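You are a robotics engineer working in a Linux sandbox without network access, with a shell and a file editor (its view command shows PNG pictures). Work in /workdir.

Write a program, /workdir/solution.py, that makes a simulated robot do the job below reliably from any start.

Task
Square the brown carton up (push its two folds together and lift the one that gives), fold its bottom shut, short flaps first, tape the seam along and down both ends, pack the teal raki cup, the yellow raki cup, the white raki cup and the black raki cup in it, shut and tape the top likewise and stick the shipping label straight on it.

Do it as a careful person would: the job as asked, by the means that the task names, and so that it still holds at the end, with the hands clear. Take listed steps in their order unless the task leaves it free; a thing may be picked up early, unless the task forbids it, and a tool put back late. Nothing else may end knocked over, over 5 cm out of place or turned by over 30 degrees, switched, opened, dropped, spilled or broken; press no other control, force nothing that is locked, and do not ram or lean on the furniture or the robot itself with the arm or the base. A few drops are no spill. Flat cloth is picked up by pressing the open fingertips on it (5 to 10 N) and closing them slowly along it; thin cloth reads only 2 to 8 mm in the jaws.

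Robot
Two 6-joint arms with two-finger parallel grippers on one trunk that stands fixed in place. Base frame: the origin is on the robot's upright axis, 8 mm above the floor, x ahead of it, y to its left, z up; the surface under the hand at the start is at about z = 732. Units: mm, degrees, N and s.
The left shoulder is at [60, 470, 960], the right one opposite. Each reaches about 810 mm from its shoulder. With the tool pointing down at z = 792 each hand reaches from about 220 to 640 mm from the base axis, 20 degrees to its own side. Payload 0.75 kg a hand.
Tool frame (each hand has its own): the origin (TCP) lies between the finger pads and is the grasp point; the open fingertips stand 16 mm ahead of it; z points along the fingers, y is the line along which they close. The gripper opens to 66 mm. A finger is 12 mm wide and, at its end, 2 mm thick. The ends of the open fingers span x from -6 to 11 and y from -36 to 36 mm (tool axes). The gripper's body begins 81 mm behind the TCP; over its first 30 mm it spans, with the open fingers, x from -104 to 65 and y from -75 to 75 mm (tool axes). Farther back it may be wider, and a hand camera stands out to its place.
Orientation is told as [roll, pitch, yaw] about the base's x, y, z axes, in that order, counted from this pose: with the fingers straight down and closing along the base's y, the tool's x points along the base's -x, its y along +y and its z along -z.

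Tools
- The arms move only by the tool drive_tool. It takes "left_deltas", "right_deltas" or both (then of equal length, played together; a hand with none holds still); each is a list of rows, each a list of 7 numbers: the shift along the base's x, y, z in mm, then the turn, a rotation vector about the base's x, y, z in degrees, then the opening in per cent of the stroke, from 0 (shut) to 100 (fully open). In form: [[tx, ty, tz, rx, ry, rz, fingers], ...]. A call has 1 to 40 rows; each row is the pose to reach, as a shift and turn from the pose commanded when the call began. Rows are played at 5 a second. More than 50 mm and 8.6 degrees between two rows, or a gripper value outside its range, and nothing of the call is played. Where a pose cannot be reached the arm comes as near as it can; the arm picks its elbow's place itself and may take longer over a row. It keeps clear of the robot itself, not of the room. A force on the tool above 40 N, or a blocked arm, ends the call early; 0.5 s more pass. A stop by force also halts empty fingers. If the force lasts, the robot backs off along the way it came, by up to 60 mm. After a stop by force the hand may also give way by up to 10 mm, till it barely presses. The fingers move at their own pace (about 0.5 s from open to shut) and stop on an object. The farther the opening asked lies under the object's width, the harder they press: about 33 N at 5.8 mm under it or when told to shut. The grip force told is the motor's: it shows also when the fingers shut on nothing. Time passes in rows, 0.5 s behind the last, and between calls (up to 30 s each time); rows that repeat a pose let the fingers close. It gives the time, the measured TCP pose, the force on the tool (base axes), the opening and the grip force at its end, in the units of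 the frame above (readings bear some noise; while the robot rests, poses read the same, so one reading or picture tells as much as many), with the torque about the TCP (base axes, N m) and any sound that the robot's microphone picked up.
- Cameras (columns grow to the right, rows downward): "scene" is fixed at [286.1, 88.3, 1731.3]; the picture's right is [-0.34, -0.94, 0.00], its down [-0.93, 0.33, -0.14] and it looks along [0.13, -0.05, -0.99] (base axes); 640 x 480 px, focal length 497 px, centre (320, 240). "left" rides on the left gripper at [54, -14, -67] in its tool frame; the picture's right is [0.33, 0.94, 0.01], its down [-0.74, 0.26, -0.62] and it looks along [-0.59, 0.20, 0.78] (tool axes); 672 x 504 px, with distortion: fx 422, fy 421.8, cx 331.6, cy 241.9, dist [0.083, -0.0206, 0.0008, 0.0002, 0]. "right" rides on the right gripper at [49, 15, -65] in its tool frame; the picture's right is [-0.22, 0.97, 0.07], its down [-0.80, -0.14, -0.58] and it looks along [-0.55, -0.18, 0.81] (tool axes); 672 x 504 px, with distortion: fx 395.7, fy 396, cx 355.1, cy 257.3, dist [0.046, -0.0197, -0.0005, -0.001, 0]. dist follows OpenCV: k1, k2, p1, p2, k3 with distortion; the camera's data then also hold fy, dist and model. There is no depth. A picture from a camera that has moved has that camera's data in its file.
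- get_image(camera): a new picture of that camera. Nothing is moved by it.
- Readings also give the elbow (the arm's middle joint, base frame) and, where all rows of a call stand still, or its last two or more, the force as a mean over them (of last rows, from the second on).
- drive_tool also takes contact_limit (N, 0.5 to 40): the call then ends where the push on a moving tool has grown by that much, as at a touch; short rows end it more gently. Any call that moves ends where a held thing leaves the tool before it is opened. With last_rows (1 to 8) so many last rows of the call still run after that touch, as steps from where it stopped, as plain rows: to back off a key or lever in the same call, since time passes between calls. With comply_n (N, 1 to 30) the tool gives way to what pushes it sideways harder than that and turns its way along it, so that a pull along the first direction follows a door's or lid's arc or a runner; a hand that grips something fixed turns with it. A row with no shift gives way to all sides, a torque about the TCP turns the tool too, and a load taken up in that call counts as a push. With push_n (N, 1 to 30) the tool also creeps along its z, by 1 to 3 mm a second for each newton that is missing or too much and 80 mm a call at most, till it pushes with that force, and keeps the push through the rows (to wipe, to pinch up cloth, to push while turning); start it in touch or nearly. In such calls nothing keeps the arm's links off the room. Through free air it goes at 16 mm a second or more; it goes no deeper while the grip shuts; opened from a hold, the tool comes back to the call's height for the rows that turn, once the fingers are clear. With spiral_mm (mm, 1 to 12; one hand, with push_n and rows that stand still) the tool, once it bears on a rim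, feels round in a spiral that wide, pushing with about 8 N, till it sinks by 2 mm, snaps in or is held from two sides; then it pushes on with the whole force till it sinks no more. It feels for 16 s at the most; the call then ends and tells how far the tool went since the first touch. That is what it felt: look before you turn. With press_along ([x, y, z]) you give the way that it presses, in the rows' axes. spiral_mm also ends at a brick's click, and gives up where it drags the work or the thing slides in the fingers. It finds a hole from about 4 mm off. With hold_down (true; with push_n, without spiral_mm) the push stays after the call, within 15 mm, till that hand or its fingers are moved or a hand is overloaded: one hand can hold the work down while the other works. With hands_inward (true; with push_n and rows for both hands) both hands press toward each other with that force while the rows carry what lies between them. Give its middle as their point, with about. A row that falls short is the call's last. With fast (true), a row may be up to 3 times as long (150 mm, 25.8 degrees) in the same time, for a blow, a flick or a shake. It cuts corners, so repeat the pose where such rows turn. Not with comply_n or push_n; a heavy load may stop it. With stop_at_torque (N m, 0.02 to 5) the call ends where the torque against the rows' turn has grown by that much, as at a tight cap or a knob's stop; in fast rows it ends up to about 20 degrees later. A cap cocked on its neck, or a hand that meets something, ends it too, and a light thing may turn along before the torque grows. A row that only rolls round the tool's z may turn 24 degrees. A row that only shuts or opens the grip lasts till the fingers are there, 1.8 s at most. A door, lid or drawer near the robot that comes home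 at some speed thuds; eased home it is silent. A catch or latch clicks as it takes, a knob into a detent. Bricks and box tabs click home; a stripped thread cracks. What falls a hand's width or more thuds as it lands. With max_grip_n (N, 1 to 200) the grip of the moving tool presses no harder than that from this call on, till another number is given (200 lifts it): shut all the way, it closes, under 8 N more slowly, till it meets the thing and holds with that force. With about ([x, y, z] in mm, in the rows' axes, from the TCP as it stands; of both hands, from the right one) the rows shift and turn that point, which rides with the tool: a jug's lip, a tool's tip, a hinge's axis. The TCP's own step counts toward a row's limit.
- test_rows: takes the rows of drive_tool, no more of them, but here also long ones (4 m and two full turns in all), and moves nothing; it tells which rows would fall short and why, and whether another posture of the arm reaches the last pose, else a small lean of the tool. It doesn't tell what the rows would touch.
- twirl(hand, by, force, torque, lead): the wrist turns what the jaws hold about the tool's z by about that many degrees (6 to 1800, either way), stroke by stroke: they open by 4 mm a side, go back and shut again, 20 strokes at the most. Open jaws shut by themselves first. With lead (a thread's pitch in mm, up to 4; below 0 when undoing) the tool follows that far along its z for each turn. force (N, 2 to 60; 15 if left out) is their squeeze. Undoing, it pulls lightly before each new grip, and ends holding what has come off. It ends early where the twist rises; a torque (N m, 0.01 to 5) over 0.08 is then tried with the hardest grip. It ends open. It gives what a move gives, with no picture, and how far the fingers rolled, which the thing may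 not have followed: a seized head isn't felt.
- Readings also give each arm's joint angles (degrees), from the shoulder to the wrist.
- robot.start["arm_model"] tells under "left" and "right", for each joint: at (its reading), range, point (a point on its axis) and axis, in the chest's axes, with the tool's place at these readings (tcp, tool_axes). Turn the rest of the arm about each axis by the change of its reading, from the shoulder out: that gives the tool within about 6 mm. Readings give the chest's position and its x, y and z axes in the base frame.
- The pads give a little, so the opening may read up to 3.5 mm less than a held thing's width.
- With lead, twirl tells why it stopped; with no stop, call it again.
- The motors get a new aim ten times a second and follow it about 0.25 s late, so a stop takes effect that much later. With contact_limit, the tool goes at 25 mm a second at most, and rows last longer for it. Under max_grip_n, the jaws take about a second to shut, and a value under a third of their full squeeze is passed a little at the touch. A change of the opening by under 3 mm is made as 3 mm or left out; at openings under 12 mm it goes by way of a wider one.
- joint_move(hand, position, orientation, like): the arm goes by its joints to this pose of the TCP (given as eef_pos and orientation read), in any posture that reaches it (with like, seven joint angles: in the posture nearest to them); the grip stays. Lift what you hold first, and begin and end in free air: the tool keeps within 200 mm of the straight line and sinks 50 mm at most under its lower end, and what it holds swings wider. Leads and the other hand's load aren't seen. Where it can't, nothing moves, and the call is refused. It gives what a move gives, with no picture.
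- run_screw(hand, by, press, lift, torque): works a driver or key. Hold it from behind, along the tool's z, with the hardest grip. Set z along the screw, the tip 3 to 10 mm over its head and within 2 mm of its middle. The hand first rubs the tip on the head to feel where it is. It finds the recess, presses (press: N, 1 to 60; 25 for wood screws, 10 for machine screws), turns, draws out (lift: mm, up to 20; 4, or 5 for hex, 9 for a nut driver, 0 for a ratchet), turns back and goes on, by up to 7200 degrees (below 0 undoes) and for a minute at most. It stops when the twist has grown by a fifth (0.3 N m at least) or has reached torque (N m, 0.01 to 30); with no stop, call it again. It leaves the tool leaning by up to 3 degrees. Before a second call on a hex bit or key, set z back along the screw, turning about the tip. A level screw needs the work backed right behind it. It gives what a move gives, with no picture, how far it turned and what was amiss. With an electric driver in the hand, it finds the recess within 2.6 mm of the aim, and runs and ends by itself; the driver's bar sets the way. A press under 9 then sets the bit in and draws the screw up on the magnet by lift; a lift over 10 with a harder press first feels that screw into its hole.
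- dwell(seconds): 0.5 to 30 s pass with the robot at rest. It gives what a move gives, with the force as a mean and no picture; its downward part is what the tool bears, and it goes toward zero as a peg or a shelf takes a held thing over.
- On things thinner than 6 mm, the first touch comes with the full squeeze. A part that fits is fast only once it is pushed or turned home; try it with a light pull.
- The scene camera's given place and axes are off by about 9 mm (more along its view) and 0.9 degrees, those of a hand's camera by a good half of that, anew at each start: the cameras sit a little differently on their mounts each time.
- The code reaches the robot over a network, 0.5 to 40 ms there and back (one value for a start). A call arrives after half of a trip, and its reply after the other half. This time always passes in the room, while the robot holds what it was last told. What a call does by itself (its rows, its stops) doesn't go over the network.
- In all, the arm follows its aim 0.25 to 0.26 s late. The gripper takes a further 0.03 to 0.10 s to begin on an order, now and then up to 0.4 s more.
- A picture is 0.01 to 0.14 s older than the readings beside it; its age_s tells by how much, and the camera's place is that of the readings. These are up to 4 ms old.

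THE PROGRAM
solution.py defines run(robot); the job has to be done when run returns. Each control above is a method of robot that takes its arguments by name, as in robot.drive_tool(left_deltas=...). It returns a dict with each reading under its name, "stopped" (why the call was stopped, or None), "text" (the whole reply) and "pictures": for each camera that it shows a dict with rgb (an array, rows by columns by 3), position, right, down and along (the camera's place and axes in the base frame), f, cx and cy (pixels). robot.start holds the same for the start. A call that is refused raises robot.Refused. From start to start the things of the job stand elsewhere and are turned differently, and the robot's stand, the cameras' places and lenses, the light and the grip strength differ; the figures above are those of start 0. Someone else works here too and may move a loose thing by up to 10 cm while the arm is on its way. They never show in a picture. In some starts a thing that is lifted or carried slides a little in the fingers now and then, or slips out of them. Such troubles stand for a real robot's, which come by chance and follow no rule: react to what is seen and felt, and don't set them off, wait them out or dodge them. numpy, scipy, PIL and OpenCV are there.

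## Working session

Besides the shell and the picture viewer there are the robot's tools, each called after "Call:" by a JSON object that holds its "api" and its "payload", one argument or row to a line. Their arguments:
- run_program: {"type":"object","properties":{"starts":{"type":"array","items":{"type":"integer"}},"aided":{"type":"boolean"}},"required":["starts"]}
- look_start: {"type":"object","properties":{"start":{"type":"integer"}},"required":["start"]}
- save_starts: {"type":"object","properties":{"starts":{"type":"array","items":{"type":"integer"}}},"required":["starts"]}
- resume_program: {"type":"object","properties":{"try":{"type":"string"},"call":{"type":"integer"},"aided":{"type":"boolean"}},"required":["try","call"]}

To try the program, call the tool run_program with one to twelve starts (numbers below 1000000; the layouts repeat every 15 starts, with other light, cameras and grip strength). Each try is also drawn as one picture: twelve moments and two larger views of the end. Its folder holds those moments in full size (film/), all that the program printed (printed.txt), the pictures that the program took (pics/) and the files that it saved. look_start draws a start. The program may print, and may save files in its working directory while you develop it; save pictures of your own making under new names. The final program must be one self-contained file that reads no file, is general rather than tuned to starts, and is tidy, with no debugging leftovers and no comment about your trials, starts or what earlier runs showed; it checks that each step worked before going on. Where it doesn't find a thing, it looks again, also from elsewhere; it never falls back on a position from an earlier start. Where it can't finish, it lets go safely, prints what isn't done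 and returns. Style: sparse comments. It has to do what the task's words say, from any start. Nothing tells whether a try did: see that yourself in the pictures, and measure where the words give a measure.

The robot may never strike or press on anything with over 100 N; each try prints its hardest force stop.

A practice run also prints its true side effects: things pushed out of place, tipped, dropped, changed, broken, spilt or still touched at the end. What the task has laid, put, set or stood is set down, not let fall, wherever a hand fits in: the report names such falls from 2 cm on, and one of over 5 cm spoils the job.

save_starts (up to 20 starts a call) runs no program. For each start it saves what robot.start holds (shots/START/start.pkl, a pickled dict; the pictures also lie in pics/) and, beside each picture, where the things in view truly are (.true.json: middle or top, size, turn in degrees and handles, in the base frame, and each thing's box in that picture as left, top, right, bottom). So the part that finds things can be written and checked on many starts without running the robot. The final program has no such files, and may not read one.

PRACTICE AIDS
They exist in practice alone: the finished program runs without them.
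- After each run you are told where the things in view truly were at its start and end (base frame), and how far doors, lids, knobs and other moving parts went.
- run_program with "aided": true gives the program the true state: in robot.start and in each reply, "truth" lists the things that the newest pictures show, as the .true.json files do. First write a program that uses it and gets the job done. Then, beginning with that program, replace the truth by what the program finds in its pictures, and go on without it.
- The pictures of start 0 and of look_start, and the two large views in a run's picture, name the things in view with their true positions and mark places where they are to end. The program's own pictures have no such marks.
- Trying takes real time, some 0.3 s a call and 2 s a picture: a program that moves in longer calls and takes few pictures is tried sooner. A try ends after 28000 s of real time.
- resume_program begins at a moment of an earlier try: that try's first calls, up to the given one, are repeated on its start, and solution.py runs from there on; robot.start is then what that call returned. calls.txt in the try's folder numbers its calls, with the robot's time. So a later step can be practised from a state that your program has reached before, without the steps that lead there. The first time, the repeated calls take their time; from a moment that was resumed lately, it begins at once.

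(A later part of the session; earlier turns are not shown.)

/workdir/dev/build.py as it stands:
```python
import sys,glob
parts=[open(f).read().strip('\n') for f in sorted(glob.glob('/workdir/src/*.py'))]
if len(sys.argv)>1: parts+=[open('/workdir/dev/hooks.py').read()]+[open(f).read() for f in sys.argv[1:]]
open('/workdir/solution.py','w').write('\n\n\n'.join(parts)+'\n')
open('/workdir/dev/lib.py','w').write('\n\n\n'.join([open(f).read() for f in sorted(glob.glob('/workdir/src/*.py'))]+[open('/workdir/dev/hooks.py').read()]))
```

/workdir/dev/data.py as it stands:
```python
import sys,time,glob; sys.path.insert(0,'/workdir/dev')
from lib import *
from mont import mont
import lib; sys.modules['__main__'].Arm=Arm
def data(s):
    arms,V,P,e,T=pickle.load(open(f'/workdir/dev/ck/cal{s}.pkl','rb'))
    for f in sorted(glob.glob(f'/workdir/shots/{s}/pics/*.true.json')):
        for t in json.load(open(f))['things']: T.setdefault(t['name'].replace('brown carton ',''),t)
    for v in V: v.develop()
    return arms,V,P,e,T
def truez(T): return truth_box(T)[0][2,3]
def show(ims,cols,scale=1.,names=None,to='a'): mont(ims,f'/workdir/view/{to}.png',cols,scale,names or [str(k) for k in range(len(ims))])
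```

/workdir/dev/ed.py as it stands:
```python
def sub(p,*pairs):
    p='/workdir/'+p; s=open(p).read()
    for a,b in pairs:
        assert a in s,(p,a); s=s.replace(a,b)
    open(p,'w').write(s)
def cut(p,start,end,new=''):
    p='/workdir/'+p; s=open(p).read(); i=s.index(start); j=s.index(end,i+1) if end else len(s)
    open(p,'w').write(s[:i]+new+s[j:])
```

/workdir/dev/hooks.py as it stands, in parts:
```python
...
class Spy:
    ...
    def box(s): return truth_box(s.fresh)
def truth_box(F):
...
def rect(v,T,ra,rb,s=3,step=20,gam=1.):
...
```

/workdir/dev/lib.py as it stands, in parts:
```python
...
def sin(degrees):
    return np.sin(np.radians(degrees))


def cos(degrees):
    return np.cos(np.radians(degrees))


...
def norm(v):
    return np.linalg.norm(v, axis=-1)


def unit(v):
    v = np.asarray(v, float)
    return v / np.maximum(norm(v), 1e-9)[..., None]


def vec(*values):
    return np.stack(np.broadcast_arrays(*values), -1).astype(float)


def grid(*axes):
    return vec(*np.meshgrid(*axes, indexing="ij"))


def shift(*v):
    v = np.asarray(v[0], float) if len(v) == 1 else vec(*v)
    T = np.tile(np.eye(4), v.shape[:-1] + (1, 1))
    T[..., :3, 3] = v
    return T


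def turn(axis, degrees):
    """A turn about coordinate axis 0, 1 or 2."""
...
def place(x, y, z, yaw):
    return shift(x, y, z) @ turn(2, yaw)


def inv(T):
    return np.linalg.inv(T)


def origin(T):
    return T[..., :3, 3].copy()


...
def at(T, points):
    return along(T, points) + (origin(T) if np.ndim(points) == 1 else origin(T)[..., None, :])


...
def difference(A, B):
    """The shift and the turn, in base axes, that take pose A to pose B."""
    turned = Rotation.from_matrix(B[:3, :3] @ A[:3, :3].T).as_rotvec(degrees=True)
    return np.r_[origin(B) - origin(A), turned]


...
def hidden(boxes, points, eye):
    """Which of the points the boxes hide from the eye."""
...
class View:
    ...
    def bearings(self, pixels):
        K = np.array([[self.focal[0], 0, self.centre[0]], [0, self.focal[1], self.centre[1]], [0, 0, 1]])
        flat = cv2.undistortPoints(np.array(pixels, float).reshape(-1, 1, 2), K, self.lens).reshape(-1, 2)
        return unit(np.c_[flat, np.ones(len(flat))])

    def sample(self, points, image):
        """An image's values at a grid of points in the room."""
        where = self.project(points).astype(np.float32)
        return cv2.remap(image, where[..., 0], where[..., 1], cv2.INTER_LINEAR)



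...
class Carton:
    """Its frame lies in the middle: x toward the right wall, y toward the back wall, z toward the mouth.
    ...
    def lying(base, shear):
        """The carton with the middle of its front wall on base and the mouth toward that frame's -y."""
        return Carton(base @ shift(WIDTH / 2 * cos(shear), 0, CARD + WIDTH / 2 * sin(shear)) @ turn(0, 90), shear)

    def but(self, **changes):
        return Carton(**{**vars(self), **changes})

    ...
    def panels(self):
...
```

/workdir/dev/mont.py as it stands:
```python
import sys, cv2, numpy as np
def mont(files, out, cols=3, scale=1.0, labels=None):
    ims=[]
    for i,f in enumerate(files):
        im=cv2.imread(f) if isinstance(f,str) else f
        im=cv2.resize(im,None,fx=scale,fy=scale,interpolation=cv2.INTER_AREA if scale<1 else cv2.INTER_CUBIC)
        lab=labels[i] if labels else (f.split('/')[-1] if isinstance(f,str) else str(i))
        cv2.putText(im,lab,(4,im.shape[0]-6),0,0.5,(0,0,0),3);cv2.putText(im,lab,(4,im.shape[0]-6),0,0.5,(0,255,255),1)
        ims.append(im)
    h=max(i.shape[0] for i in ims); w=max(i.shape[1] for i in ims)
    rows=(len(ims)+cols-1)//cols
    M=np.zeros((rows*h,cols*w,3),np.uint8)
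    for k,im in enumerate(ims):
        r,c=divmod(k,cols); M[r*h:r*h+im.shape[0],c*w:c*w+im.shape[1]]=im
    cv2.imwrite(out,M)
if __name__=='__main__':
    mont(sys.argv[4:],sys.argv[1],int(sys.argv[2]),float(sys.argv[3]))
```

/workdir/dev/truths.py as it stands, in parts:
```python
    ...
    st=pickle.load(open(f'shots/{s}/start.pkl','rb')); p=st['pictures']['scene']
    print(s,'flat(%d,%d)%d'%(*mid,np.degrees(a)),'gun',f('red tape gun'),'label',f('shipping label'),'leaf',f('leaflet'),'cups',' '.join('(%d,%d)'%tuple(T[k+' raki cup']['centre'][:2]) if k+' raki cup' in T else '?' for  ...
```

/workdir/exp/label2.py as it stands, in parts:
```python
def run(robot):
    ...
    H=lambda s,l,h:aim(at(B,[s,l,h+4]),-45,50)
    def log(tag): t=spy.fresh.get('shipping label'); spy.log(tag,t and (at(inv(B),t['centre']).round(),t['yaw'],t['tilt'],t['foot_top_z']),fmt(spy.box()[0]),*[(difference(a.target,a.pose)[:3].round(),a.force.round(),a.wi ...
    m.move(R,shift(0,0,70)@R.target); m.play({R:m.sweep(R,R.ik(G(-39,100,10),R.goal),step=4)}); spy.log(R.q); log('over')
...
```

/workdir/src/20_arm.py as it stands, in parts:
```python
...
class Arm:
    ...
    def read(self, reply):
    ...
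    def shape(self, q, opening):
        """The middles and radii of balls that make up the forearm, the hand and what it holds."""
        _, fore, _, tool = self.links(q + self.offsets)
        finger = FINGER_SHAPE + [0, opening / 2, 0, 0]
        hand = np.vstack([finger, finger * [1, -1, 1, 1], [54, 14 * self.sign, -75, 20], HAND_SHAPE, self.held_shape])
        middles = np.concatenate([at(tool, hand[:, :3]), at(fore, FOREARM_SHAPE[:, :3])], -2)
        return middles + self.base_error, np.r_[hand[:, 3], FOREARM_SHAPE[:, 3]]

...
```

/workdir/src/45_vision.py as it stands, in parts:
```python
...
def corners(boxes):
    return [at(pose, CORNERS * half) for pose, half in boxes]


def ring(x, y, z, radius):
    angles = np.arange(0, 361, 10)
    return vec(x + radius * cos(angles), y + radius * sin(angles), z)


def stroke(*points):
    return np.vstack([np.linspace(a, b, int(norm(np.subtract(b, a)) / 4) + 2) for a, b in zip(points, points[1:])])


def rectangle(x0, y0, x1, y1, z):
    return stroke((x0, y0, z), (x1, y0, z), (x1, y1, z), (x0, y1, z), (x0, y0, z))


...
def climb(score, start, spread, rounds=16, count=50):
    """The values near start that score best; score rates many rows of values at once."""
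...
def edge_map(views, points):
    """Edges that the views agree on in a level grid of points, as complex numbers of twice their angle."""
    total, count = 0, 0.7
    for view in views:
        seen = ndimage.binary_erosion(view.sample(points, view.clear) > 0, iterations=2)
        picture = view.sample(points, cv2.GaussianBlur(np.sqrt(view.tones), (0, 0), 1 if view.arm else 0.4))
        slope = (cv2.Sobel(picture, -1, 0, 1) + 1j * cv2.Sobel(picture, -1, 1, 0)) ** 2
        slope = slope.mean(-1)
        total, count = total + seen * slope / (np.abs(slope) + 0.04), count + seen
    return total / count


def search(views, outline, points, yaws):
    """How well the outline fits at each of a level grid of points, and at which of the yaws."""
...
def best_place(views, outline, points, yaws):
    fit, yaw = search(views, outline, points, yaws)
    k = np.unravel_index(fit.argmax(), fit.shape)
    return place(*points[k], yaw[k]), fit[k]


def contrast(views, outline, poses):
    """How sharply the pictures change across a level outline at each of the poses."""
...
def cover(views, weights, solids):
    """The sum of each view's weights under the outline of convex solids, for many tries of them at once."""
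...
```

View /workdir/view/a.png

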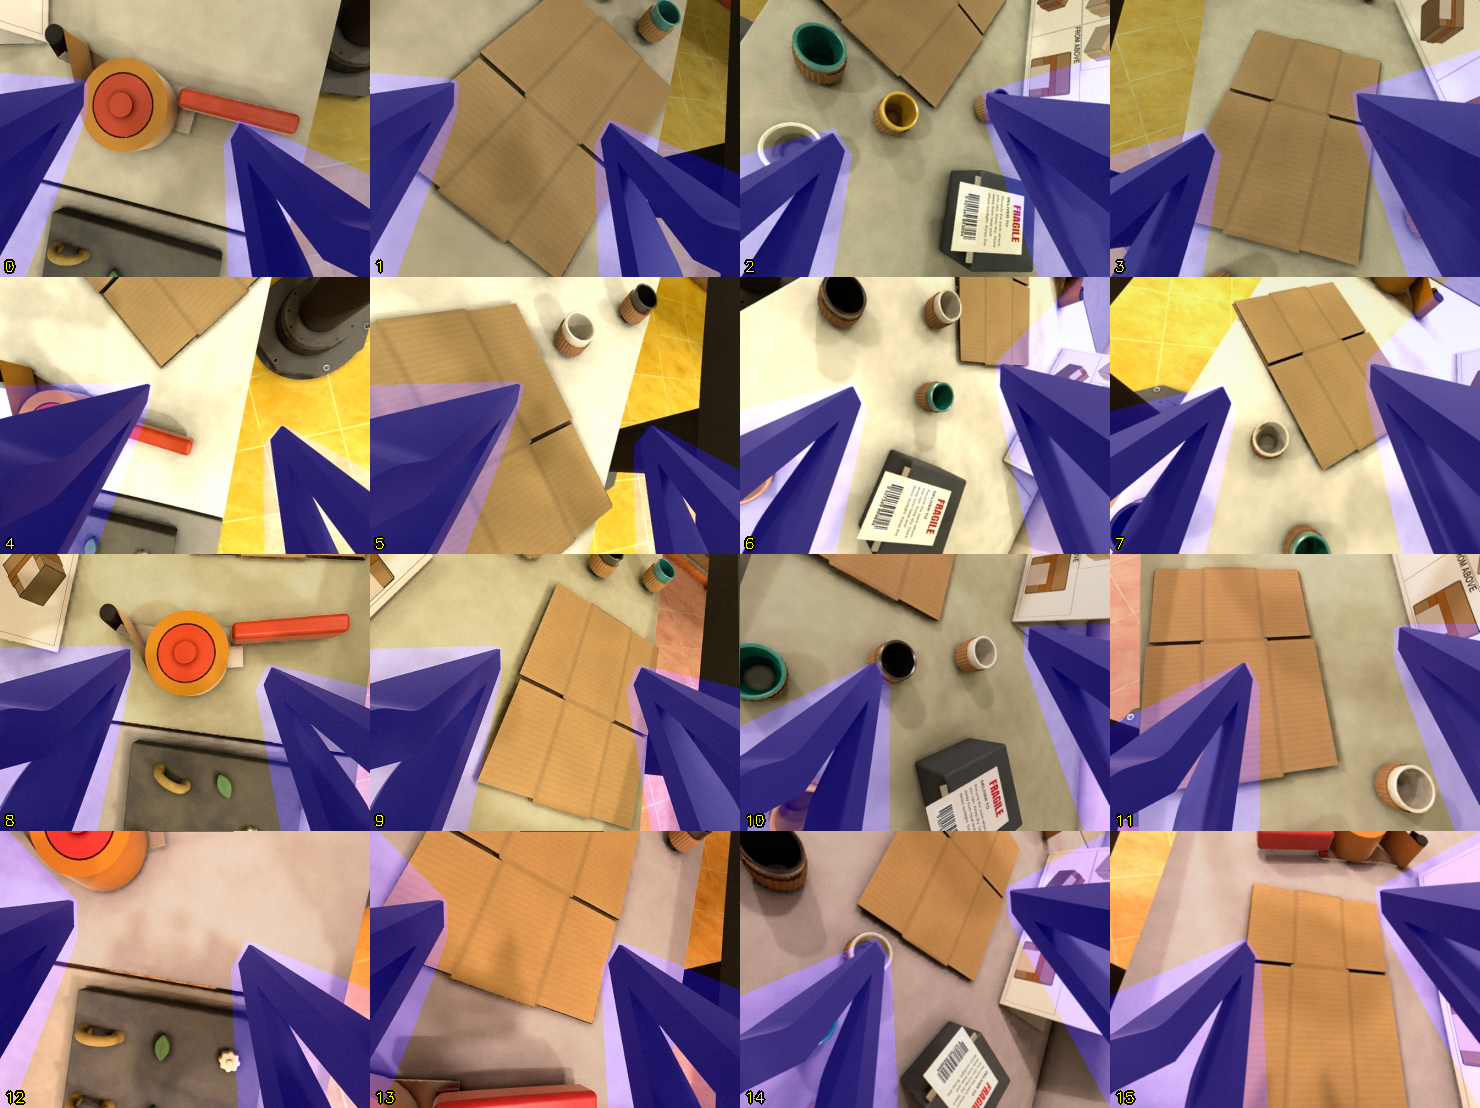

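```bash
cd /workdir && cat > src/50_things.py <<'EOF'
# ------------------------------------------------------------------ things

LEAFLET_SLOPE = 54.0
FLAT = 2.0
SLOTS = [stroke((x, end * 50, 12), (x, end * 110, 12)) for x in (42, 48) for end in (-1, 1)]

CUP_HEIGHT, CUP_RADIUS = 50.0, 24.0
CUP_OUTLINE = [ring(0, 0, CUP_HEIGHT - 1, 21.7), ring(0, 0, CUP_HEIGHT - 1, 18)]

# The gun's x runs along its handle, its y toward the side of the roll.
GUN_LIES = 29.0
ROLL, ROLLER = vec(133, 26, 0), vec(232, -30, 0)
GUN_OUTLINE = [ring(133, 26, 24, 51), ring(133, 26, 25, 36), rectangle(-65, -11, 69, 11, 14)]

LABEL_LIES = 75.0
LABEL_OUTLINE = [rectangle(-57, -38, 57, 38, 0)]


def level(z, middle=(450, 80), half=(270, 600), cell=2.0):
    return grid(*[m + np.arange(-h, h + 1, cell) for m, h in zip(middle, half)], [z])[:, :, 0]


def find_leaflet(spots):
    """The frame in the middle of the leaflet's foot, its x pointing away from the robot."""
    spots = spots[(spots[:, 2] > 790) & (spots[:, 0] > 560)]
    yaws = np.arange(-40, 40, 0.5)
    feet = at(turn(2, -yaws), spots)
    feet[..., 0] -= (feet[..., 2] - 700) * cos(LEAFLET_SLOPE) / sin(LEAFLET_SLOPE)
    on = np.abs(feet[..., 0] - np.median(feet[..., 0], 1)[:, None]) < 3
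    k = on.sum(1).argmax()
    x, y, _ = feet[k, on[k]].T
    return turn(2, yaws[k]) @ shift(x.mean(), np.percentile(y, [1, 99]).mean(), 700)


def bare_table(views, points):
    """Where most views show the table's own colour."""
    votes = -0.3
    for view in views:
        r, g, b = np.moveaxis(cv2.blur(view.tones, (3, 3)), 2, 0)
        grey = (r < 1.27 * b) & (b < 1.25 * r) & (g > 0.42)
        steep = unit(origin(view.pose) - points)[..., 2] ** 2
        votes += steep * view.sample(points, np.float32(2.0 * grey - 1) * view.clear)
    return votes > 0


def brownness(view, backdrop):
    """1 where the picture shows card, -1 where it does not, 0 where that cannot be told."""
    r, g, b = np.moveaxis(cv2.blur(view.tones, (3, 3)), 2, 0)
    weight = np.clip((r - 1.27 * b) / 0.08, -1, 1)
    pixels = grid(np.arange(2, len(r), 4), np.arange(2, len(r.T), 4))[..., ::-1]
    far = at(view.pose, 3000 * view.bearings(pixels)).reshape(pixels.shape[:2] + (3,))
    doubtful = cv2.resize(np.uint8(hidden(backdrop, far, origin(view.pose))), r.shape[::-1]) > 0
    doubtful |= (r > 1.6 * g) | (g > 2.1 * b)
    return np.where(doubtful, np.minimum(weight, 0), weight) * view.clear


def fit_carton(views, backdrop, guesses, spread, wander=0):
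    """The carton that best covers the brown in the views, and how well it does (up to 1).

    The spread is that of x, y, z, heading, shear and the folds. With wander it is also sought that far off.
    """
    weights = [brownness(view, backdrop) for view in views]
    small = [cv2.resize(weight, None, fx=0.25, fy=0.25, interpolation=cv2.INTER_AREA) for weight in weights]
    spread = np.r_[spread, np.full(9 - len(spread), spread[-1])]

    def varied(carton, values):
        pose = shift(origin(carton.pose) + values[..., :3]) @ turn(2, values[..., 3]) @ shift(-origin(carton.pose))
        return carton.but(pose=pose @ carton.pose, shear=carton.shear + values[..., 4],
                          folds=carton.folds + values[..., 5:])

    def covered(carton, values, maps):
        return cover(views, maps, corners(varied(carton, values).panels()))

    def improved(carton, maps, share, rounds):
        def score(values):
            return covered(carton, values, maps) - 40 * ((values / np.maximum(spread, 1)) ** 2).sum(1)
        return varied(carton, climb(score, np.zeros(9), spread * share, rounds))

    if wander:
        steps = np.arange(-wander, wander + 1, 30)
        tries = grid(steps, steps, [0], np.arange(-90, 90, 22.5), *[[0]] * 5).reshape(-1, 9)
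        guesses = [varied(guess, tries[covered(guess, tries, small).argmax()]) for guess in guesses]
    guesses = [improved(guess, small, 1, 10) for guess in guesses]
    still = np.zeros((1, 9))
    carton = improved(max(guesses, key=lambda guess: covered(guess, still, small)), weights, 0.25, 12)
    around = corners([(pose[None], half + 12) for pose, half in carton.panels()])
    brown, known = [np.maximum(w, 0) for w in weights], [np.abs(w) for w in weights]
    inside = covered(carton, still, brown)[0]
    return carton, inside / (cover(views, brown, around)[0] + covered(carton, still, known)[0] - inside + 500)


def find_flat_carton(views, backdrop, z, z_spread):
    guess = Carton.lying(place(430, 210, z, -90), FLAT)
    carton, fit = fit_carton(views, backdrop, [guess], (12, 12, z_spread, 8, 0, 0), 240)
    middle = carton.pose @ turn(0, -90)
    bases = middle @ turn(2, vec(0, 180)) @ turn(0, 90) @ inv(Carton.lying(np.eye(4), FLAT).pose)
    return bases[contrast(views, SLOTS, bases).argmax()], fit


def sharpened(views, outline, pose, spread=(1.5, 1.5, 0, 1.5)):
    values = climb(lambda v: contrast(views, outline, pose @ place(*v.T)), np.zeros(4), vec(*spread), 10)
    return pose @ place(*values)


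def colour_at(views, points):
    seen = np.vstack([view.sample(points[None], view.tones)[view.sample(points[None], view.clear) > 0]
                      for view in views])
    return np.median(seen, 0) + 0.01 if len(seen) else np.full(3, np.nan)


def find_gun(views, points):
    pose, fit = best_place(views, GUN_OUTLINE, points + (GUN_LIES + 22) * Z, np.arange(-180, 180, 2.0))
    return sharpened(views, GUN_OUTLINE, pose @ shift(0, 0, -22), (1.5, 1.5, 0, 0.7)), fit


def find_label(views, points):
    pose, fit = best_place(views, LABEL_OUTLINE, points, np.arange(-90, 90, 3.0))
    return sharpened(views, LABEL_OUTLINE, pose), fit


def find_rims(views, points, count):
    fit, _ = search(views, CUP_OUTLINE, points + (CUP_HEIGHT - 1) * Z, [0])
    peaks = np.argwhere(fit == ndimage.maximum_filter(fit, 31))
    peaks = sorted(map(tuple, peaks), key=lambda k: -fit[k])[:count]
    return [(origin(sharpened(views, CUP_OUTLINE, shift(points[k]), (1, 1, 1, 0))), fit[k]) for k in peaks]
EOF
python3 - <<'EOF'
exec(open('/workdir/dev/ed.py').read())
sub('src/45_vision.py',("1 if view.arm else 0.4","1"))
EOF
python3 dev/build.py; cat > dev/tfind.py <<'EOF'
exec(open('/workdir/dev/data.py').read())
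from multiprocessing import Pool
cv2.setNumThreads(1)
def one(s):
    arms,V,P,e,T=data(s); z=truez(T); W=[V[k] for k in (0,1,2,12,13,14)]; t=time.time()
    lf=find_leaflet(P); leaf=[box(lf@turn(1,-54),[0,-230,-150],[390,230,0])]
    pts=level(742,cell=4.); bare=bare_table(V,pts)
    back=leaf+[box(np.eye(4),[-900,-2000,700],[230,2000,730])]
    G,f=find_flat_carton(W,back,742,6); G0=truth_box(T)[0]; d=difference(G0,G); z=G[2,3]; g=d[:3]
    out=f"{s:2d} {d[[0,1,2,5]]} f{f:.2f} t{time.time()-t:.0f}"
    if 'leaflet' in T: out+=f" leaf{at(inv(lf),T['leaflet']['centre'])[1]:.0f}"
    Gn,f=find_gun(V,level(z)); tg=T['red tape gun']; Tg=place(*tg['centre'],tg['yaw'])@shift(-92.7,-17.6,0); out+=f" gun{difference(np.eye(4),inv(shift(g)@Tg)@Gn)[[0,1,5]]} {f:.2f}"
    Ln,f=find_label(V,level(z+75)); tg=T['shipping label']; Tg=place(*tg['centre'],tg['yaw']+90); out+=f" lab{difference(np.eye(4),inv(shift(g)@Tg)@Ln)[[0,1,5]]} {f:.2f}"
    out+='\n    '
    for p,f in find_rims(V,level(z),5):
        n=min(('teal','yellow','white','black'),key=lambda n:norm(p[:2]-T[n+' raki cup']['centre'][:2])); c=T[n+' raki cup']; dd=p-g-[*c['centre'][:2],c['foot_top_z'][1]-50]
        out+=f" {n[0] if norm(dd)<9 else '-'}{dd.round().astype(int)} {f:.2f} {(100*colour_at(V,p+ring(0,0,50,19.8))).astype(int)}"
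    return out,cv2.cvtColor(np.uint8(bare[::-1,::-1]*200),cv2.COLOR_GRAY2BGR)
with Pool(2) as p: R=p.map(one,range(15))
import re
for r,_ in R: print(re.sub(r'\[ ','[',re.sub(' +',' ',r)))
show([i for _,i in R],5)
EOF
export OMP_NUM_THREADS=1 OPENBLAS_NUM_THREADS=1; time python3 dev/tfind.py
```

```text
 0 [0.6 -3.5 -2.8 -0.3] f0.99 t2 leaf-17 gun[1.5 -1.7 1.4] 0.32 lab[-3.3 1. -0.4] 0.49
 t[-3 -1 1] 0.75 [22 43 41] y[-1 1 1] 0.67 [76 59 17] b[-3 2 2] 0.60 [7 6 4] w[-3 -1 3] 0.46 [107 106 106] -[-18 435 -2] 0.25 [47 39 33]
 1 [3.1 3.1 -2. 0.3] f0.99 t2 leaf-40 gun[-3. -0.2 0.1] 0.33 lab[2.7 1.2 -0.5] 0.63
 y[1 -3 2] 0.68 [83 64 26] b[4 -1 2] 0.68 [26 24 22] t[4 -2 3] 0.55 [30 62 61] w[0 -1 4] 0.52 [97 97 101] -[186 484 4] 0.33 [59 53 49]
 2 [-4.4 -2.2 -3.3 -0.1] f0.99 t2 leaf58 gun[0.7 2.3 -0.4] 0.35 lab[0.1 -1. 0.5] 0.63
 w[-2 0 2] 0.58 [76 77 74] t[3 2 4] 0.48 [18 45 43] y[5 -1 6] 0.47 [74 60 18] -[165 27 -2] 0.22 [101 110 119] -[114 -174 -1] 0.20 [66 71 79]
 3 [-3.9 3.5 0.3 0.4] f0.99 t2 leaf-41 gun[-2. 0.5 0.3] 0.35 lab[0.1 -9. 0.7] 0.42
 t[0 0 3] 0.55 [21 42 39] w[3 -3 2] 0.43 [88 87 85] y[4 -2 3] 0.41 [68 50 14] b[8 3 -3] 0.31 [18 17 15] -[190 503 3] 0.25 [88 90 88]
 4 [5.5 -0.3 -1. 0. ] f0.99 t2 leaf-17 gun[-4.1 2.2 -0.5] 0.38 lab[-1.5 -1.1 -0.1] 0.54
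 t[-1 3 1] 0.63 [18 50 49] b[2 -2 -1] 0.59 [26 23 19] w[-2 -3 0] 0.54 [84 81 79] y[-1 1 8] 0.38 [86 77 23] -[-9 486 4] 0.19 [87 87 81]
 5 [0.8 -0.6 -1.2 -0.7] f0.96 t2 leaf31 gun[-6.9 -1.1 0.3] 0.36 lab[0.5 1.5 -0.2] 0.39
 w[-4 0 2] 0.49 [69 71 63] y[-4 0 6] 0.46 [60 48 2] b[0 3 4] 0.45 [17 16 12] t[-3 0 4] 0.41 [5 21 19] -[112 -224 0] 0.21 [53 63 72]
 6 [-1.8 -1.6 -3.9 -0.1] f0.98 t2 leaf-52 gun[-0.9 -0.4 -0.3] 0.35 lab[-0.5 0.2 0. ] 0.74
 y[-1 0 1] 0.62 [64 49 4] t[0 1 2] 0.59 [6 31 26] b[-1 0 2] 0.58 [5 4 2] w[3 1 2] 0.48 [91 91 82] -[57 477 2] 0.26 [77 80 72]
 7 [-3.5 2.8 0.7 0.7] f0.99 t2 leaf-43 gun[0.5 -17.4 8.7] 0.37 lab[2.6 2.4 0.7] 0.43
 w[1 1 3] 0.49 [90 89 81] t[5 1 3] 0.48 [27 55 47] y[2 -1 3] 0.44 [75 60 18] b[5 1 -4] 0.28 [25 20 16] -[248 492 6] 0.25 [71 66 62]
 8 [-1.8 2.1 -1.2 0.3] f0.98 t2 leaf87 gun[-8. -0.1 0.2] 0.34 lab[3.2 0.5 0.2] 0.65
 t[2 1 1] 0.55 [4 20 17] w[3 -1 -2] 0.51 [73 72 72] y[2 0 1] 0.50 [43 29 2] b[0 2 2] 0.47 [5 4 4] -[164 552 0] 0.27 [60 51 46]
 9 [3.4 -2.4 2.8 -0.1] f0.99 t2 leaf-10 gun[1.1 -14.9 6.8] 0.29 lab[-4.2 1. -0.7] 0.45
 y[-1 0 3] 0.60 [86 70 28] w[-1 2 2] 0.60 [97 95 105] t[-5 -1 2] 0.55 [18 42 42] b[-4 2 3] 0.54 [29 25 24] -[139 124 0] 0.22 [84 76 77]
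10 [-9. 1.9 -1. 0.2] f0.98 t2 leaf-16 gun[-2.2 1. -0.7] 0.39 lab[4.2 -0.9 0.4] 0.43
 t[3 2 3] 0.61 [28 50 48] w[2 -2 1] 0.60 [81 79 78] y[5 1 6] 0.51 [88 67 24] b[3 0 4] 0.51 [12 10 7] -[263 411 6] 0.25 [72 71 72]
11 [0.4 0.9 -4.3 0.1] f0.99 t2 leaf-18 gun[-2.4 0.4 -0.3] 0.44 lab[2.8 0.8 0. ] 0.57
 t[3 0 2] 0.66 [19 46 47] y[3 -1 6] 0.53 [83 71 17] b[1 -3 4] 0.49 [5 5 4] w[5 -1 4] 0.48 [103 105 100] -[68 413 1] 0.22 [90 89 85]
12 [-1.8 0.4 -1.3 -0.3] f0.99 t2 leaf-52 gun[-2.8 2.1 -0.7] 0.36 lab[-0.9 -0.2 -0.7] 0.65
 w[0 1 3] 0.66 [95 93 93] y[-2 2 2] 0.66 [93 71 29] t[-4 -2 1] 0.61 [35 64 60] b[-3 3 2] 0.49 [26 22 21] -[176 526 6] 0.24 [68 67 70]
13 [-0.7 0.1 1. 0.1] f0.99 t2 leaf-39 gun[-3.6 0.5 0.8] 0.32 lab[1.9 0.1 0.3] 0.72
 y[3 0 0] 0.68 [83 63 9] b[2 0 2] 0.60 [12 11 7] w[0 -1 1] 0.59 [76 74 67] t[1 -2 0] 0.54 [5 39 36] -[-75 84 -1] 0.18 [23 21 16]
14 [1.7 -0.7 -3.6 -0. ] f0.99 t2 leaf-48 gun[-1.2 1.5 -0.4] 0.33 lab[0.3 0.2 0.1] 0.53
 b[2 0 2] 0.69 [20 19 17] t[-2 1 4] 0.55 [29 57 58] y[1 -1 2] 0.52 [85 70 28] w[1 -1 2] 0.49 [85 86 86] -[-73 516 4] 0.18 [87 38 29]
real	1m8.515s
user	1m59.458s
sys	0m6.871s
```

```bash
cd /workdir && cat > /tmp/a.py <<'EOF'
exec(open('/workdir/dev/data.py').read())
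from multiprocessing import Pool
cv2.setNumThreads(1)
def one(s):
    arms,V,P,e,T=data(s); z=truez(T); W=[V[k] for k in (0,1,2,12,13,14)]
    lf=find_leaflet(P); leaf=[box(lf@turn(1,-54),[0,-230,-150],[390,230,0])]; back=leaf+[box(np.eye(4),[-900,-2000,700],[230,2000,730])]
    G0=truth_box(T)[0]; out=f'{s:2d}'
    for vs in (W,V):
        w=[brownness(v,back) for v in vs]
        sc=lambda x:cover(vs,w,corners(Carton.lying(shift(x[:,:3])@G0@turn(2,x[:,3]),2.).panels()))
        x=climb(sc,np.zeros(4),vec(3,3,2,1),14,40); out+=f' {x}'
    tg=T['shipping label']; Tg=place(*tg['centre'][:2],z+75,tg['yaw']+90); x=climb(lambda x:contrast(V,LABEL_OUTLINE,shift(x[:,:3])@Tg@turn(2,x[:,3])),np.zeros(4),vec(3,3,2,1),20,100); out+=f' lab{x}'
    tg=T['red tape gun']; Tg=place(*tg['centre'][:2],z+29,tg['yaw'])@shift(-92.7,-17.6,0)
    for o in GUN_OUTLINE[:2]: x=climb(lambda x:contrast(V,[o],shift(x[:,:3])@Tg),np.zeros(3),vec(3,3,2),20,100); out+=f' gun{x}'
    x=climb(lambda x:contrast(V,SLOTS,shift(x[:,:3])@G0),np.zeros(3),vec(0,3,2),20,100); out+=f' slot{x[2]:.1f}'
    D=[]
    for n in ('teal','yellow','black'):
        c=T[n+' raki cup']; D.append(climb(lambda x:contrast(V,CUP_OUTLINE,shift(x+[*c['centre'][:2],c['foot_top_z'][1]-50])),np.zeros(3),vec(3,3,2),20,100))
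    out+=f' cups{np.mean(D,0)}'
    return out
import re
with Pool(2) as p:
    for r in p.map(one,(0,1,2,3,5,7,8,10,11,14)): print(re.sub(r'\[ ','[',re.sub(' +',' ',r)))
EOF
export OMP_NUM_THREADS=1 OPENBLAS_NUM_THREADS=1; time python3 /tmp/a.py
```

```text
 0 [0.7 -3.8 -2.7 -0.3] [0.7 -4.2 -3.8 -0. ] lab[-2.6 -2.9 -0.8 -0. ] gun[-5.8 -12. 11.2] gun[0.4 -5.3 -3.6] slot-4.7 cups[-1.1 -2.7 -1.1]
 1 [3.1 3. -2.1 0.3] [3.2 2.4 -3.1 0.4] lab[5. 3.2 -0.4 -0. ] gun[2. 1.7 -2.8] gun[-1.7 3.4 -2.2] slot-2.5 cups[5.5 1. 0.2]
 2 [-4.5 -2.2 -3.2 -0.1] [-4.1 -2.3 -3.3 -0.1] lab[-4. -3.2 -3.2 0.5] gun[-2.4 -2.9 -2.3] gun[-3.3 0.7 -4.1] slot-1.6 cups[2.4 -7.9 2.4]
 3 [-3.9 3.7 0.2 0.4] [-3.8 3.7 0.2 0.6] lab[-0.8 6.6 3.5 -0.1] gun[2. -3.6 2.2] gun[-10.4 4.3 0.1] slot1.4 cups[-0.9 4.9 4.1]
 5 [-1.2 -0.2 0.6 0.3] [-1.3 -0.6 0.7 0.3] lab[-0.7 0.4 3.2 0. ] gun[-3.8 0.6 2.3] gun[-6.3 3.4 1.2] slot2.3 cups[0.8 1.8 3. ]
 7 [-3.5 2.8 0.8 0.6] [-2.5 2.8 0.7 0.5] lab[-1.4 4. 1.9 0.7] gun[-4.2 3. 1.2] gun[-8.3 4.4 0.7] slot1.1 cups[2.2 0.9 1.8]
 8 [-1.9 1.7 -1. 0.2] [-2. 1.8 -1. 0.3] lab[1. 2.5 -0.5 0.2] gun[-5.6 0.5 0.7] gun[-9.1 -0. 0.5] slot0.4 cups[-1.1 3.9 0.8]
10 [-8.9 2.1 -0.8 0.1] [-7.6 1.3 -1.8 0.3] lab[-6.5 2.6 2.3 0.6] gun[3.1 5.5 -2.1] gun[4.7 -6.5 -2.8] slot-1.8 cups[-5.8 1.6 1.8]
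11 [0.4 0.8 -4.2 0.2] [0.4 0.3 -4.6 0.2] lab[2. 0.5 -2.4 -0.2] gun[-1.5 0.6 -3.9] gun[-4.3 2.7 -5.2] slot-3.5 cups[2.9 0. -0.3]
14 [1.8 -0.5 -3.6 -0.1] [1.8 -0.8 -3.6 -0.1] lab[0.4 -0.4 -1.7 0.1] gun[1.6 -0.9 -2.5] gun[-1.6 1.5 -2.7] slot-2.2 cups[2. -0.4 -0.8]
real	0m46.621s
user	1m16.065s
sys	0m0.755s
```

```bash
cd /workdir && cat > /tmp/a.py <<'EOF'
exec(open('/workdir/dev/data.py').read())
ims=[]
for s,g in ((14,(1.8,-.5,-2.5)),(4,(3.5,0,0))):
    arms,V,P,e,T=data(s); z=truez(T)
    tg=T['red tape gun']; Tg=shift(g)@place(*tg['centre'][:2],z+29,tg['yaw'])@shift(-92.7,-17.6,0)
    ims.append(rect(V[0],Tg@shift(0,0,24),(-80,260),(-60,90),2.3))
    for r0,c,h in ((51,(133,26),24),(33,(133,26),25),(13,(133,26),29),(13,(232,-30),26)):
        x=climb(lambda X_:np.array([contrast(V,[ring(0,0,0,x[3])],Tg[None]@shift(x[:3]))[0] for x in X_]),vec(*c,h,r0),vec(2,2,2,2),12,40); print(s,x)
show(ims,2)
EOF
python3 /tmp/a.py
```

```text
14 [129.7  27.7  24.1  54.1]
14 [129.6  27.7  24.   37.9]
14 [129.7  27.   24.7  13.8]
14 [233.9 -33.1  24.8  12.7]
4 [130.7  26.6  25.   53.9]
4 [130.3  26.7  25.3  37.8]
4 [130.7  26.2  26.8  13.7]
4 [235.1 -34.7  25.8  12.1]
```

View /workdir/view/a.png

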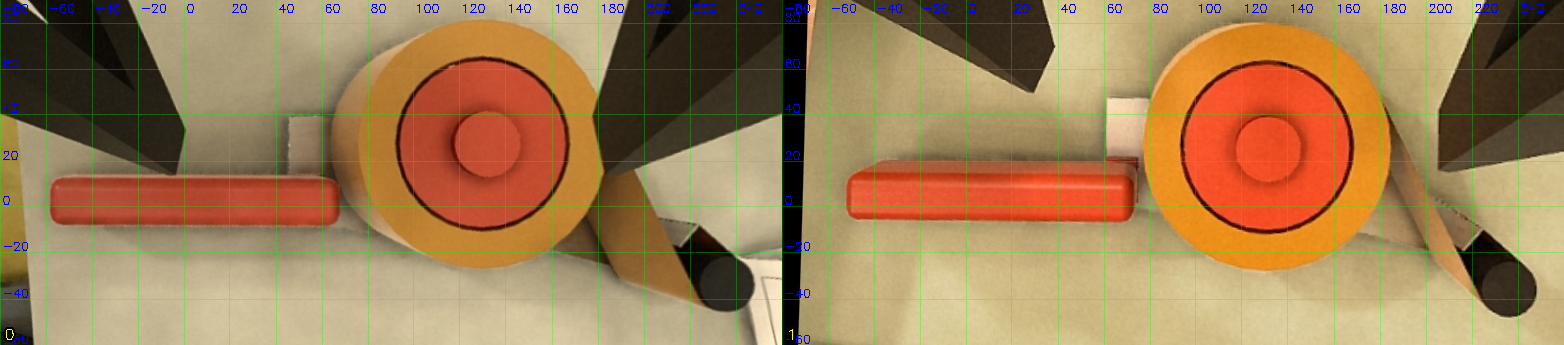

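```bash
cd /workdir; cat exp/tape4.py exp/tape8.py exp/tape9.py exp/flip2.py exp/cup.py exp/label.py exp/label2.py | cut -c1-300
```

```text
def run(robot):
    spy,m,e=restore(robot,'040_start7',128); L,R=m.arms; c=true_carton(spy.fresh); zt=749.7
    G=shift(521,393,779)@turn(2,14)@shift(-92.7,-17.6,0)
    T=G@frame([50,0,0],[cos(57),0,-sin(57)],X)
    m.move(L,shift(0,0,60)@L.target)
    m.play({L:m.sweep(L,L.ik(shift(0,0,200)@T),50)}); m.move(L,shift(0,0,50)@T); m.move(L,T,6); m.grip(L,0,max_grip_n=200); gunlog(spy,L,'grip')
    L.load=(5,vec(40,-15,55)); m.move(L,shift(0,0,60)@T,4); m.move(L,shift(0,0,350)@T,15)
    grip=frame([47,0,0],[cos(32.5),0,-sin(32.5)],X)
    top=origin(c.pose)+47.5*Z; hd=heading(c.pose)+180; d=-c.pose[:3,0]; STATE.update(top=top,hd=hd,d=d)
    P=lambda s,z,lean:gunpose(top+s*d+Z*z,hd,lean)@grip
    q=L.ik(P(200,80,20),vec(0,0,0,0,50,0)); spy.log(L.q,q)
    m.play({L:m.sweep(L,q,step=5)}); m.move(L,P(62,40,30),12); gunlog(spy,L,'over'); spy.log('OVER'); spy.pic('right','over')
    m.move(L,P(62,13,30),3); gunlog(spy,L,'touch')
    m.move(L,P(62,13,30),3,push=[0,0,-10]); gunlog(spy,L,'press'); spy.pic('right','press')
    m.move(L,P(98,13,40),3,push=[0,0,-8]); gunlog(spy,L,'end'); spy.pic('right','end')
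    m.move(L,P(130,30,40),3); gunlog(spy,L,'off'); spy.pic('right','off'); spy.dump()
def run(robot):
    spy,m,e=restore(robot,'045_start7',139); L,R=m.arms; top,hd,d=e['top'],e['hd'],e['d']; l=np.cross(Z,d)
    P=lambda s,z,lean,o=0:gunpose(top+s*d+Z*z+o*l,hd,lean)@grip
    def wr(F,s,z,lean): return np.r_[F,np.cross(top+s*d+Z*z-origin(P(s,z,lean)),F)]
    def go(s,z,lean,fd,fz,step=3): m.move(L,P(s,z,lean),step,push=wr(d*fd+Z*fz,s,z,lean)); rollerlog(spy,L,f's{s} z{z}')
    grip=true_grip(spy,L); m.move(R,R.target,push=-2*d-18*Z); L.load=(4,vec(40,-15,55))
    go(-120,-45,-33,0,0); go(-111,-45,-33,4.5,0)
    for z in range(-42,-20,3):
        go(-111,z,-33,4.5,0)
        if heard(m): break
    go(-111,-15,-31,3,3); go(-111,8,-28,3,3); go(-108,26,-24,2,2); go(-85,26,-22,3,1); go(-85,14,-20,1,-3); go(-85,14,-20,0,-12)
    report(spy,m,'top',R)
    m.move(R,shift(25*Z+10*d)@R.target,5); report(spy,m,'Rup',R)
    m.move(R,shift(-70*l+20*Z)@R.target,15); report(spy,m,'Roff',R)
    m.move(R,aim(top-62*l-10*d+Z*30,hd+45,35),15,opening=0);m.move(R,aim(top-62*l-10*d+Z*4,hd+45,35),5,push=[0,0,-18]); report(spy,m,'Rside',R); spy.log(R.q)
    for s,a in ((-70,-5),(-30,10),(0,20),(50,30),(92,45)):
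        go(s,14,a,3,-8,5)
    go(110,16,58,3,0); go(119,0,66,1,-3); go(112,-12,66,-4,-3); go(112,-30,66,-4,-3); go(112,-50,66,-4,-3)
    for a in (60,54,48,42,36,30):
        go(114,-52,a,-1,-3)
        if 'snap' in heard(m): break
    go(150,-40,50,0,0); go(170,60,30,0,0,10)
    m.move(R,shift(0,0,70)@R.target,5,opening=66); report(spy,m,'Roff')
    m.play({R:m.sweep(R,lookq(R,top-190*d+90*Z,top-60*d))}); spy.pic('right','look'); report(spy,m,'look'); spy.pic('scene')
    spy.dump()
def run(robot):
    spy,m,e=restore(robot,'048_start7',164); L,R=m.arms; top,hd,d=e['top'],e['hd'],e['d']; l=np.cross(Z,d)
    P=lambda s,z,lean,o=0:gunpose(top+s*d+Z*z+o*l,hd,lean)@grip
    def wr(F,s,z,lean): return np.r_[F,np.cross(top+s*d+Z*z-origin(P(s,z,lean)),F)]
    def go(s,z,lean,fd,fz,step=3): m.move(L,P(s,z,lean),step,push=wr(d*fd+Z*fz,s,z,lean)); rollerlog(spy,L,f's{s} z{z}')
    grip=true_grip(spy,L)
    for a in (62,56,50,45,40,35,30,25,20):
        go(112,-46,a,-3,0)
        if 'snap' in heard(m): break
    for s in (130,150,170,190): go(s,-40,50,0,0)
    go(170,60,30,0,0,10)
    m.move(R,shift(0,0,70)@R.target,5,opening=66); report(spy,m,'Roff')
    G=shift(521,393,779)@turn(2,14)@shift(-92.7,-17.6,0)
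    T=G@frame([50,0,0],[cos(57),0,-sin(57)],X)
    m.play({L:m.sweep(L,L.ik(shift(0,0,330)@T),step=5)}); m.move(L,shift(0,0,80)@G@grip,15); m.move(L,shift(0,0,2)@G@grip,4); gunlog(spy,L,'down'); L.load=None; m.grip(L,50); m.move(L,shift(0,0,200)@L.target); gunlog(spy,L,'off')
    m.play({L:m.sweep(L,lookq(L,top+230*d+60*Z,top+90*d-20*Z),66)}); spy.pic('left','look'); report(spy,m,'look')
    spy.dump()
def run(robot):
    spy,m,e=restore(robot,'050_start7',199); L,R=m.arms; c=Carton(shift(423,95,866)@turn(2,-130)@turn(0,-90),92.5); zt=749.7
    mid,hm=(405,60),-115
    def PP(k):
        a=180*np.clip((k-.15)/.7,0,1); xy=[np.interp(k,[0,.15,.85,.95],[p,q,q,r]) for p,q,r in zip(origin(c.pose),mid,(380,0))]
        yaw=np.interp(k,[0,.15,.85,.95],[heading(c.pose),hm,hm,-90]); z=np.interp(k,[0,.15,.85,.95,1],[99,155,155,85,64])+zt
        return shift(*xy,z)@turn(2,yaw)@turn(0,-90+a)@shift(0,-17,0)
    A=lambda P,g=0:clasp(P,c,L,90,g,(17,0),35,15,-1); B=lambda P,g=0:clasp(P,c,R,113,g,(17,0),23,-15,1)
    for k,y in ((10,0),(12,0),(13,0),(14,0),(14.3,0),(14.6,0),(15,0),(16,0),(17,0),(18,0),(19,0),(20,0)):
        P=shift(0,y,0)@PP(k/20); both(m,A(P),B(P),12 if k<20 else 3,P[:3,0]*10,-P[:3,0]*10)
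        t=true_carton(spy.fresh); spy.log(k,y,*[at(inv(t.pose)@a.pose,[[1.5,31,16],[1.5,-31,16]]).round().ravel() for a in m.arms],L.force,R.force,spy.angles()[-16:])
        if t.pose[2,3]<835 and k<18: break
    if k==20: both(m,A(P,20),B(P,20),4); report(spy,m,'off',L,R); both(m,shift(0,0,150)@A(P,50),shift(0,0,150)@B(P,50),20)
    spy.pic('scene'); spy.dump()
def run(robot):
    spy,m,e=restore(robot,'053_start7',209); L,R=m.arms; zt=749.7; c=true_carton(spy.fresh); u=c.pose[:3,0]
    for a in m.arms: a.goal=a.q
    both(m,shift(-u*50)@L.target,shift(u*50)@R.target,5); c=true_carton(spy.fresh); report(spy,m,'free')
    P0=c.pose.copy(); P1=shift(370,-40,zt+47.5)@turn(2,-90)@turn(0,90)
    A=lambda P,g=0:clasp(P,c,L,90,g,(24,0),37,15,-1); B=lambda P,g=0:clasp(P,c,R,90,g,(24,0),37,-15,1)
    both(m,A(P0,25),B(P0,25)); both(m,A(P0),B(P0),4)
    for P in (P0,shift(0,0,5)@P0,shift(0,0,5)@P1,P1): both(m,A(P),B(P),8,P[:3,0]*5,-P[:3,0]*5); report(spy,m,'carry',L,R)
    both(m,A(P,20),B(P,20),4); both(m,shift(0,0,150)@A(P,80),shift(0,0,150)@B(P,50),20); report(spy,m,'placed'); spy.log('PLACED')
    c=true_carton(spy.fresh); u=c.pose[:3,0]; w=c.pose[:3,2]; floor=origin(c.pose)-40.5*Z
    m.play({L:m.sweep(L,lookq(L,vec(400,170,1080),floor+60*Z),66)})
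    for name,su,sw in (('white',-1,1),('black',1,1),('teal',-1,-1),('yellow',1,-1)):
        name+=' raki cup'; p=vec(*spy.truth[name]['centre'][:2],zt)
        def G(p,h=0,t=12): return frame(p-su*u*19.5+Z*(49+h),-Z*cos(t)+sw*w*sin(t),-sw*w)@shift(-1.5,0,0)
        def log(tag): t=spy.fresh.get(name); report(spy,m,tag,R); spy.log('   ',t and (at(inv(R.pose),t['centre']).round(),at(inv(c.pose),t['centre']).round(),t['tilt']),R.q.round())
        m.play({R:m.sweep(R,R.ik(G(p,190)),30)}); m.move(R,G(p,40)); m.move(R,G(p),5); log('down'); m.grip(R,0,max_grip_n=15); log('grip')
        m.move(R,G(p,30),5); m.move(R,G(p,185,0)); log('up'); g=floor+su*u*34+sw*w*30
        m.move(R,[G(g,175,4-4*sw),G(g,110,7-3*sw)],15); m.move(R,G(g,60),8); log('in'); m.move(R,G(g,25),4); log('in2'); m.move(R,G(g,1),3); log('set'); spy.pic('left')
        m.grip(R,22); m.move(R,G(g,60),6); m.move(R,[G(g,110,7-3*sw),G(g,150,4-4*sw)],15); log('out')
    spy.pic('left'); spy.pic('scene'); spy.dump()
def run(robot):
    spy,m,e=restore(robot,'049_start7',182); L,R=m.arms; zt=749.7; c=true_carton(spy.fresh)
    m.move(L,shift(0,30,100)@L.target); m.move(R,shift(-30,-120,60)@R.target)
    B=shift(570,-307,825)@turn(2,-26); d=B[:3,0]
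    m.move(R,shift(0,0,100)@R.target)
    G=lambda s,h=0,p=20:aim(at(B,[s,0,h]),-26,p,ROLL)
    def log(tag): t=spy.fresh.get('shipping label'); spy.log(tag,t and (at(inv(R.pose),t['centre']).round(),t['centre'],t['yaw'],t['tilt'],t['foot_top_z']),'e',difference(R.target,R.pose)[:3].round(),R.force,R.width,R.q.round())
    ROLL=90; r=rate(R,[G(-80,60),G(-80),G(-39),G(-60,80),G(-130,120)],True)
    m.play({R:m.sweep(R,r[3],24)}); m.move(R,G(-80)); spy.pic('right','before'); m.move(R,G(-39),5); log('at'); m.grip(R,0,max_grip_n=200); log('grip'); spy.pic('right','grip')
    for s,h in ((-45,3),(-60,10),(-90,25),(-130,50),(-130,120)):
        m.move(R,G(s,h),5); log(f's{s}')
        if s in(-60,-130): spy.pic('right',f's{s}')
    spy.dump()
def run(robot):
    spy,m,e=restore(robot,'057_start7',199); L,R=m.arms; zt=749.7
    B=shift(423,95,zt+164)@turn(2,50)@shift(0,-15,0)
    G=lambda s,h=0,p=20:aim(at(B,[s,0,h]),50,p,90)
    H=lambda s,l,h:aim(at(B,[s,l,h+4]),-45,50)
    def log(tag): t=spy.fresh.get('shipping label'); spy.log(tag,t and (at(inv(B),t['centre']).round(),t['yaw'],t['tilt'],t['foot_top_z']),fmt(spy.box()[0]),*[(difference(a.target,a.pose)[:3].round(),a.force.round(),a.width) for a in m.arms])
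    m.move(R,shift(0,0,70)@R.target); m.play({R:m.sweep(R,R.ik(G(-39,100,10),R.goal),step=4)}); spy.log(R.q); log('over')
    for s,h,p in ((-37,45,5),(-37,35,5),(-38,28,8),(-39,20,13),(-40,12,20),(-41,5,27)):
        m.move(R,G(s,h,p),4); log(f'h{h}')
    spy.pic('right','laid')
    m.play({L:m.sweep(L,L.ik(H(25,0,50)),0)}); m.move(L,H(25,0,10),8); spy.pic('left','laid'); m.move(L,H(25,0,0),3,push=[0,0,-5]); log('press')
    m.move(R,G(-41,9,27),2,opening=8); m.grip(R,8); log('open'); spy.pic('left','open')
    for s in (-50,-60,-80):
        m.move(R,G(s,9,27),3); log(f's{s}')
    m.move(R,G(-120,60,27)); spy.pic('left','free'); m.move(L,H(25,0,15),5); log('Lup')
    for s,l in ((0,0),(-40,0)):
        m.move(L,H(s,l,15),8); m.move(L,H(s,l,0),3,push=[0,0,-5]); m.move(L,H(s,l,15),5); log('dab')
    m.move(L,H(0,40,70)); spy.pic('left','done'); spy.pic('right','done'); spy.dump()
```

```bash
cd /workdir && cat > /tmp/a.py <<'EOF'
exec(open('/workdir/dev/data.py').read())
ims=[]
for s in range(15):
    arms,V,P,e,T=data(s); z=truez(T)
    pts=level(z,(430,90),(280,660),4.); bare=bare_table(V,pts); ims.append(cv2.cvtColor(np.uint8(bare[::-1,::-1]*200),cv2.COLOR_GRAY2BGR))
show(ims,4)
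EOF
python3 /tmp/a.py
```

```text
(no output)
```

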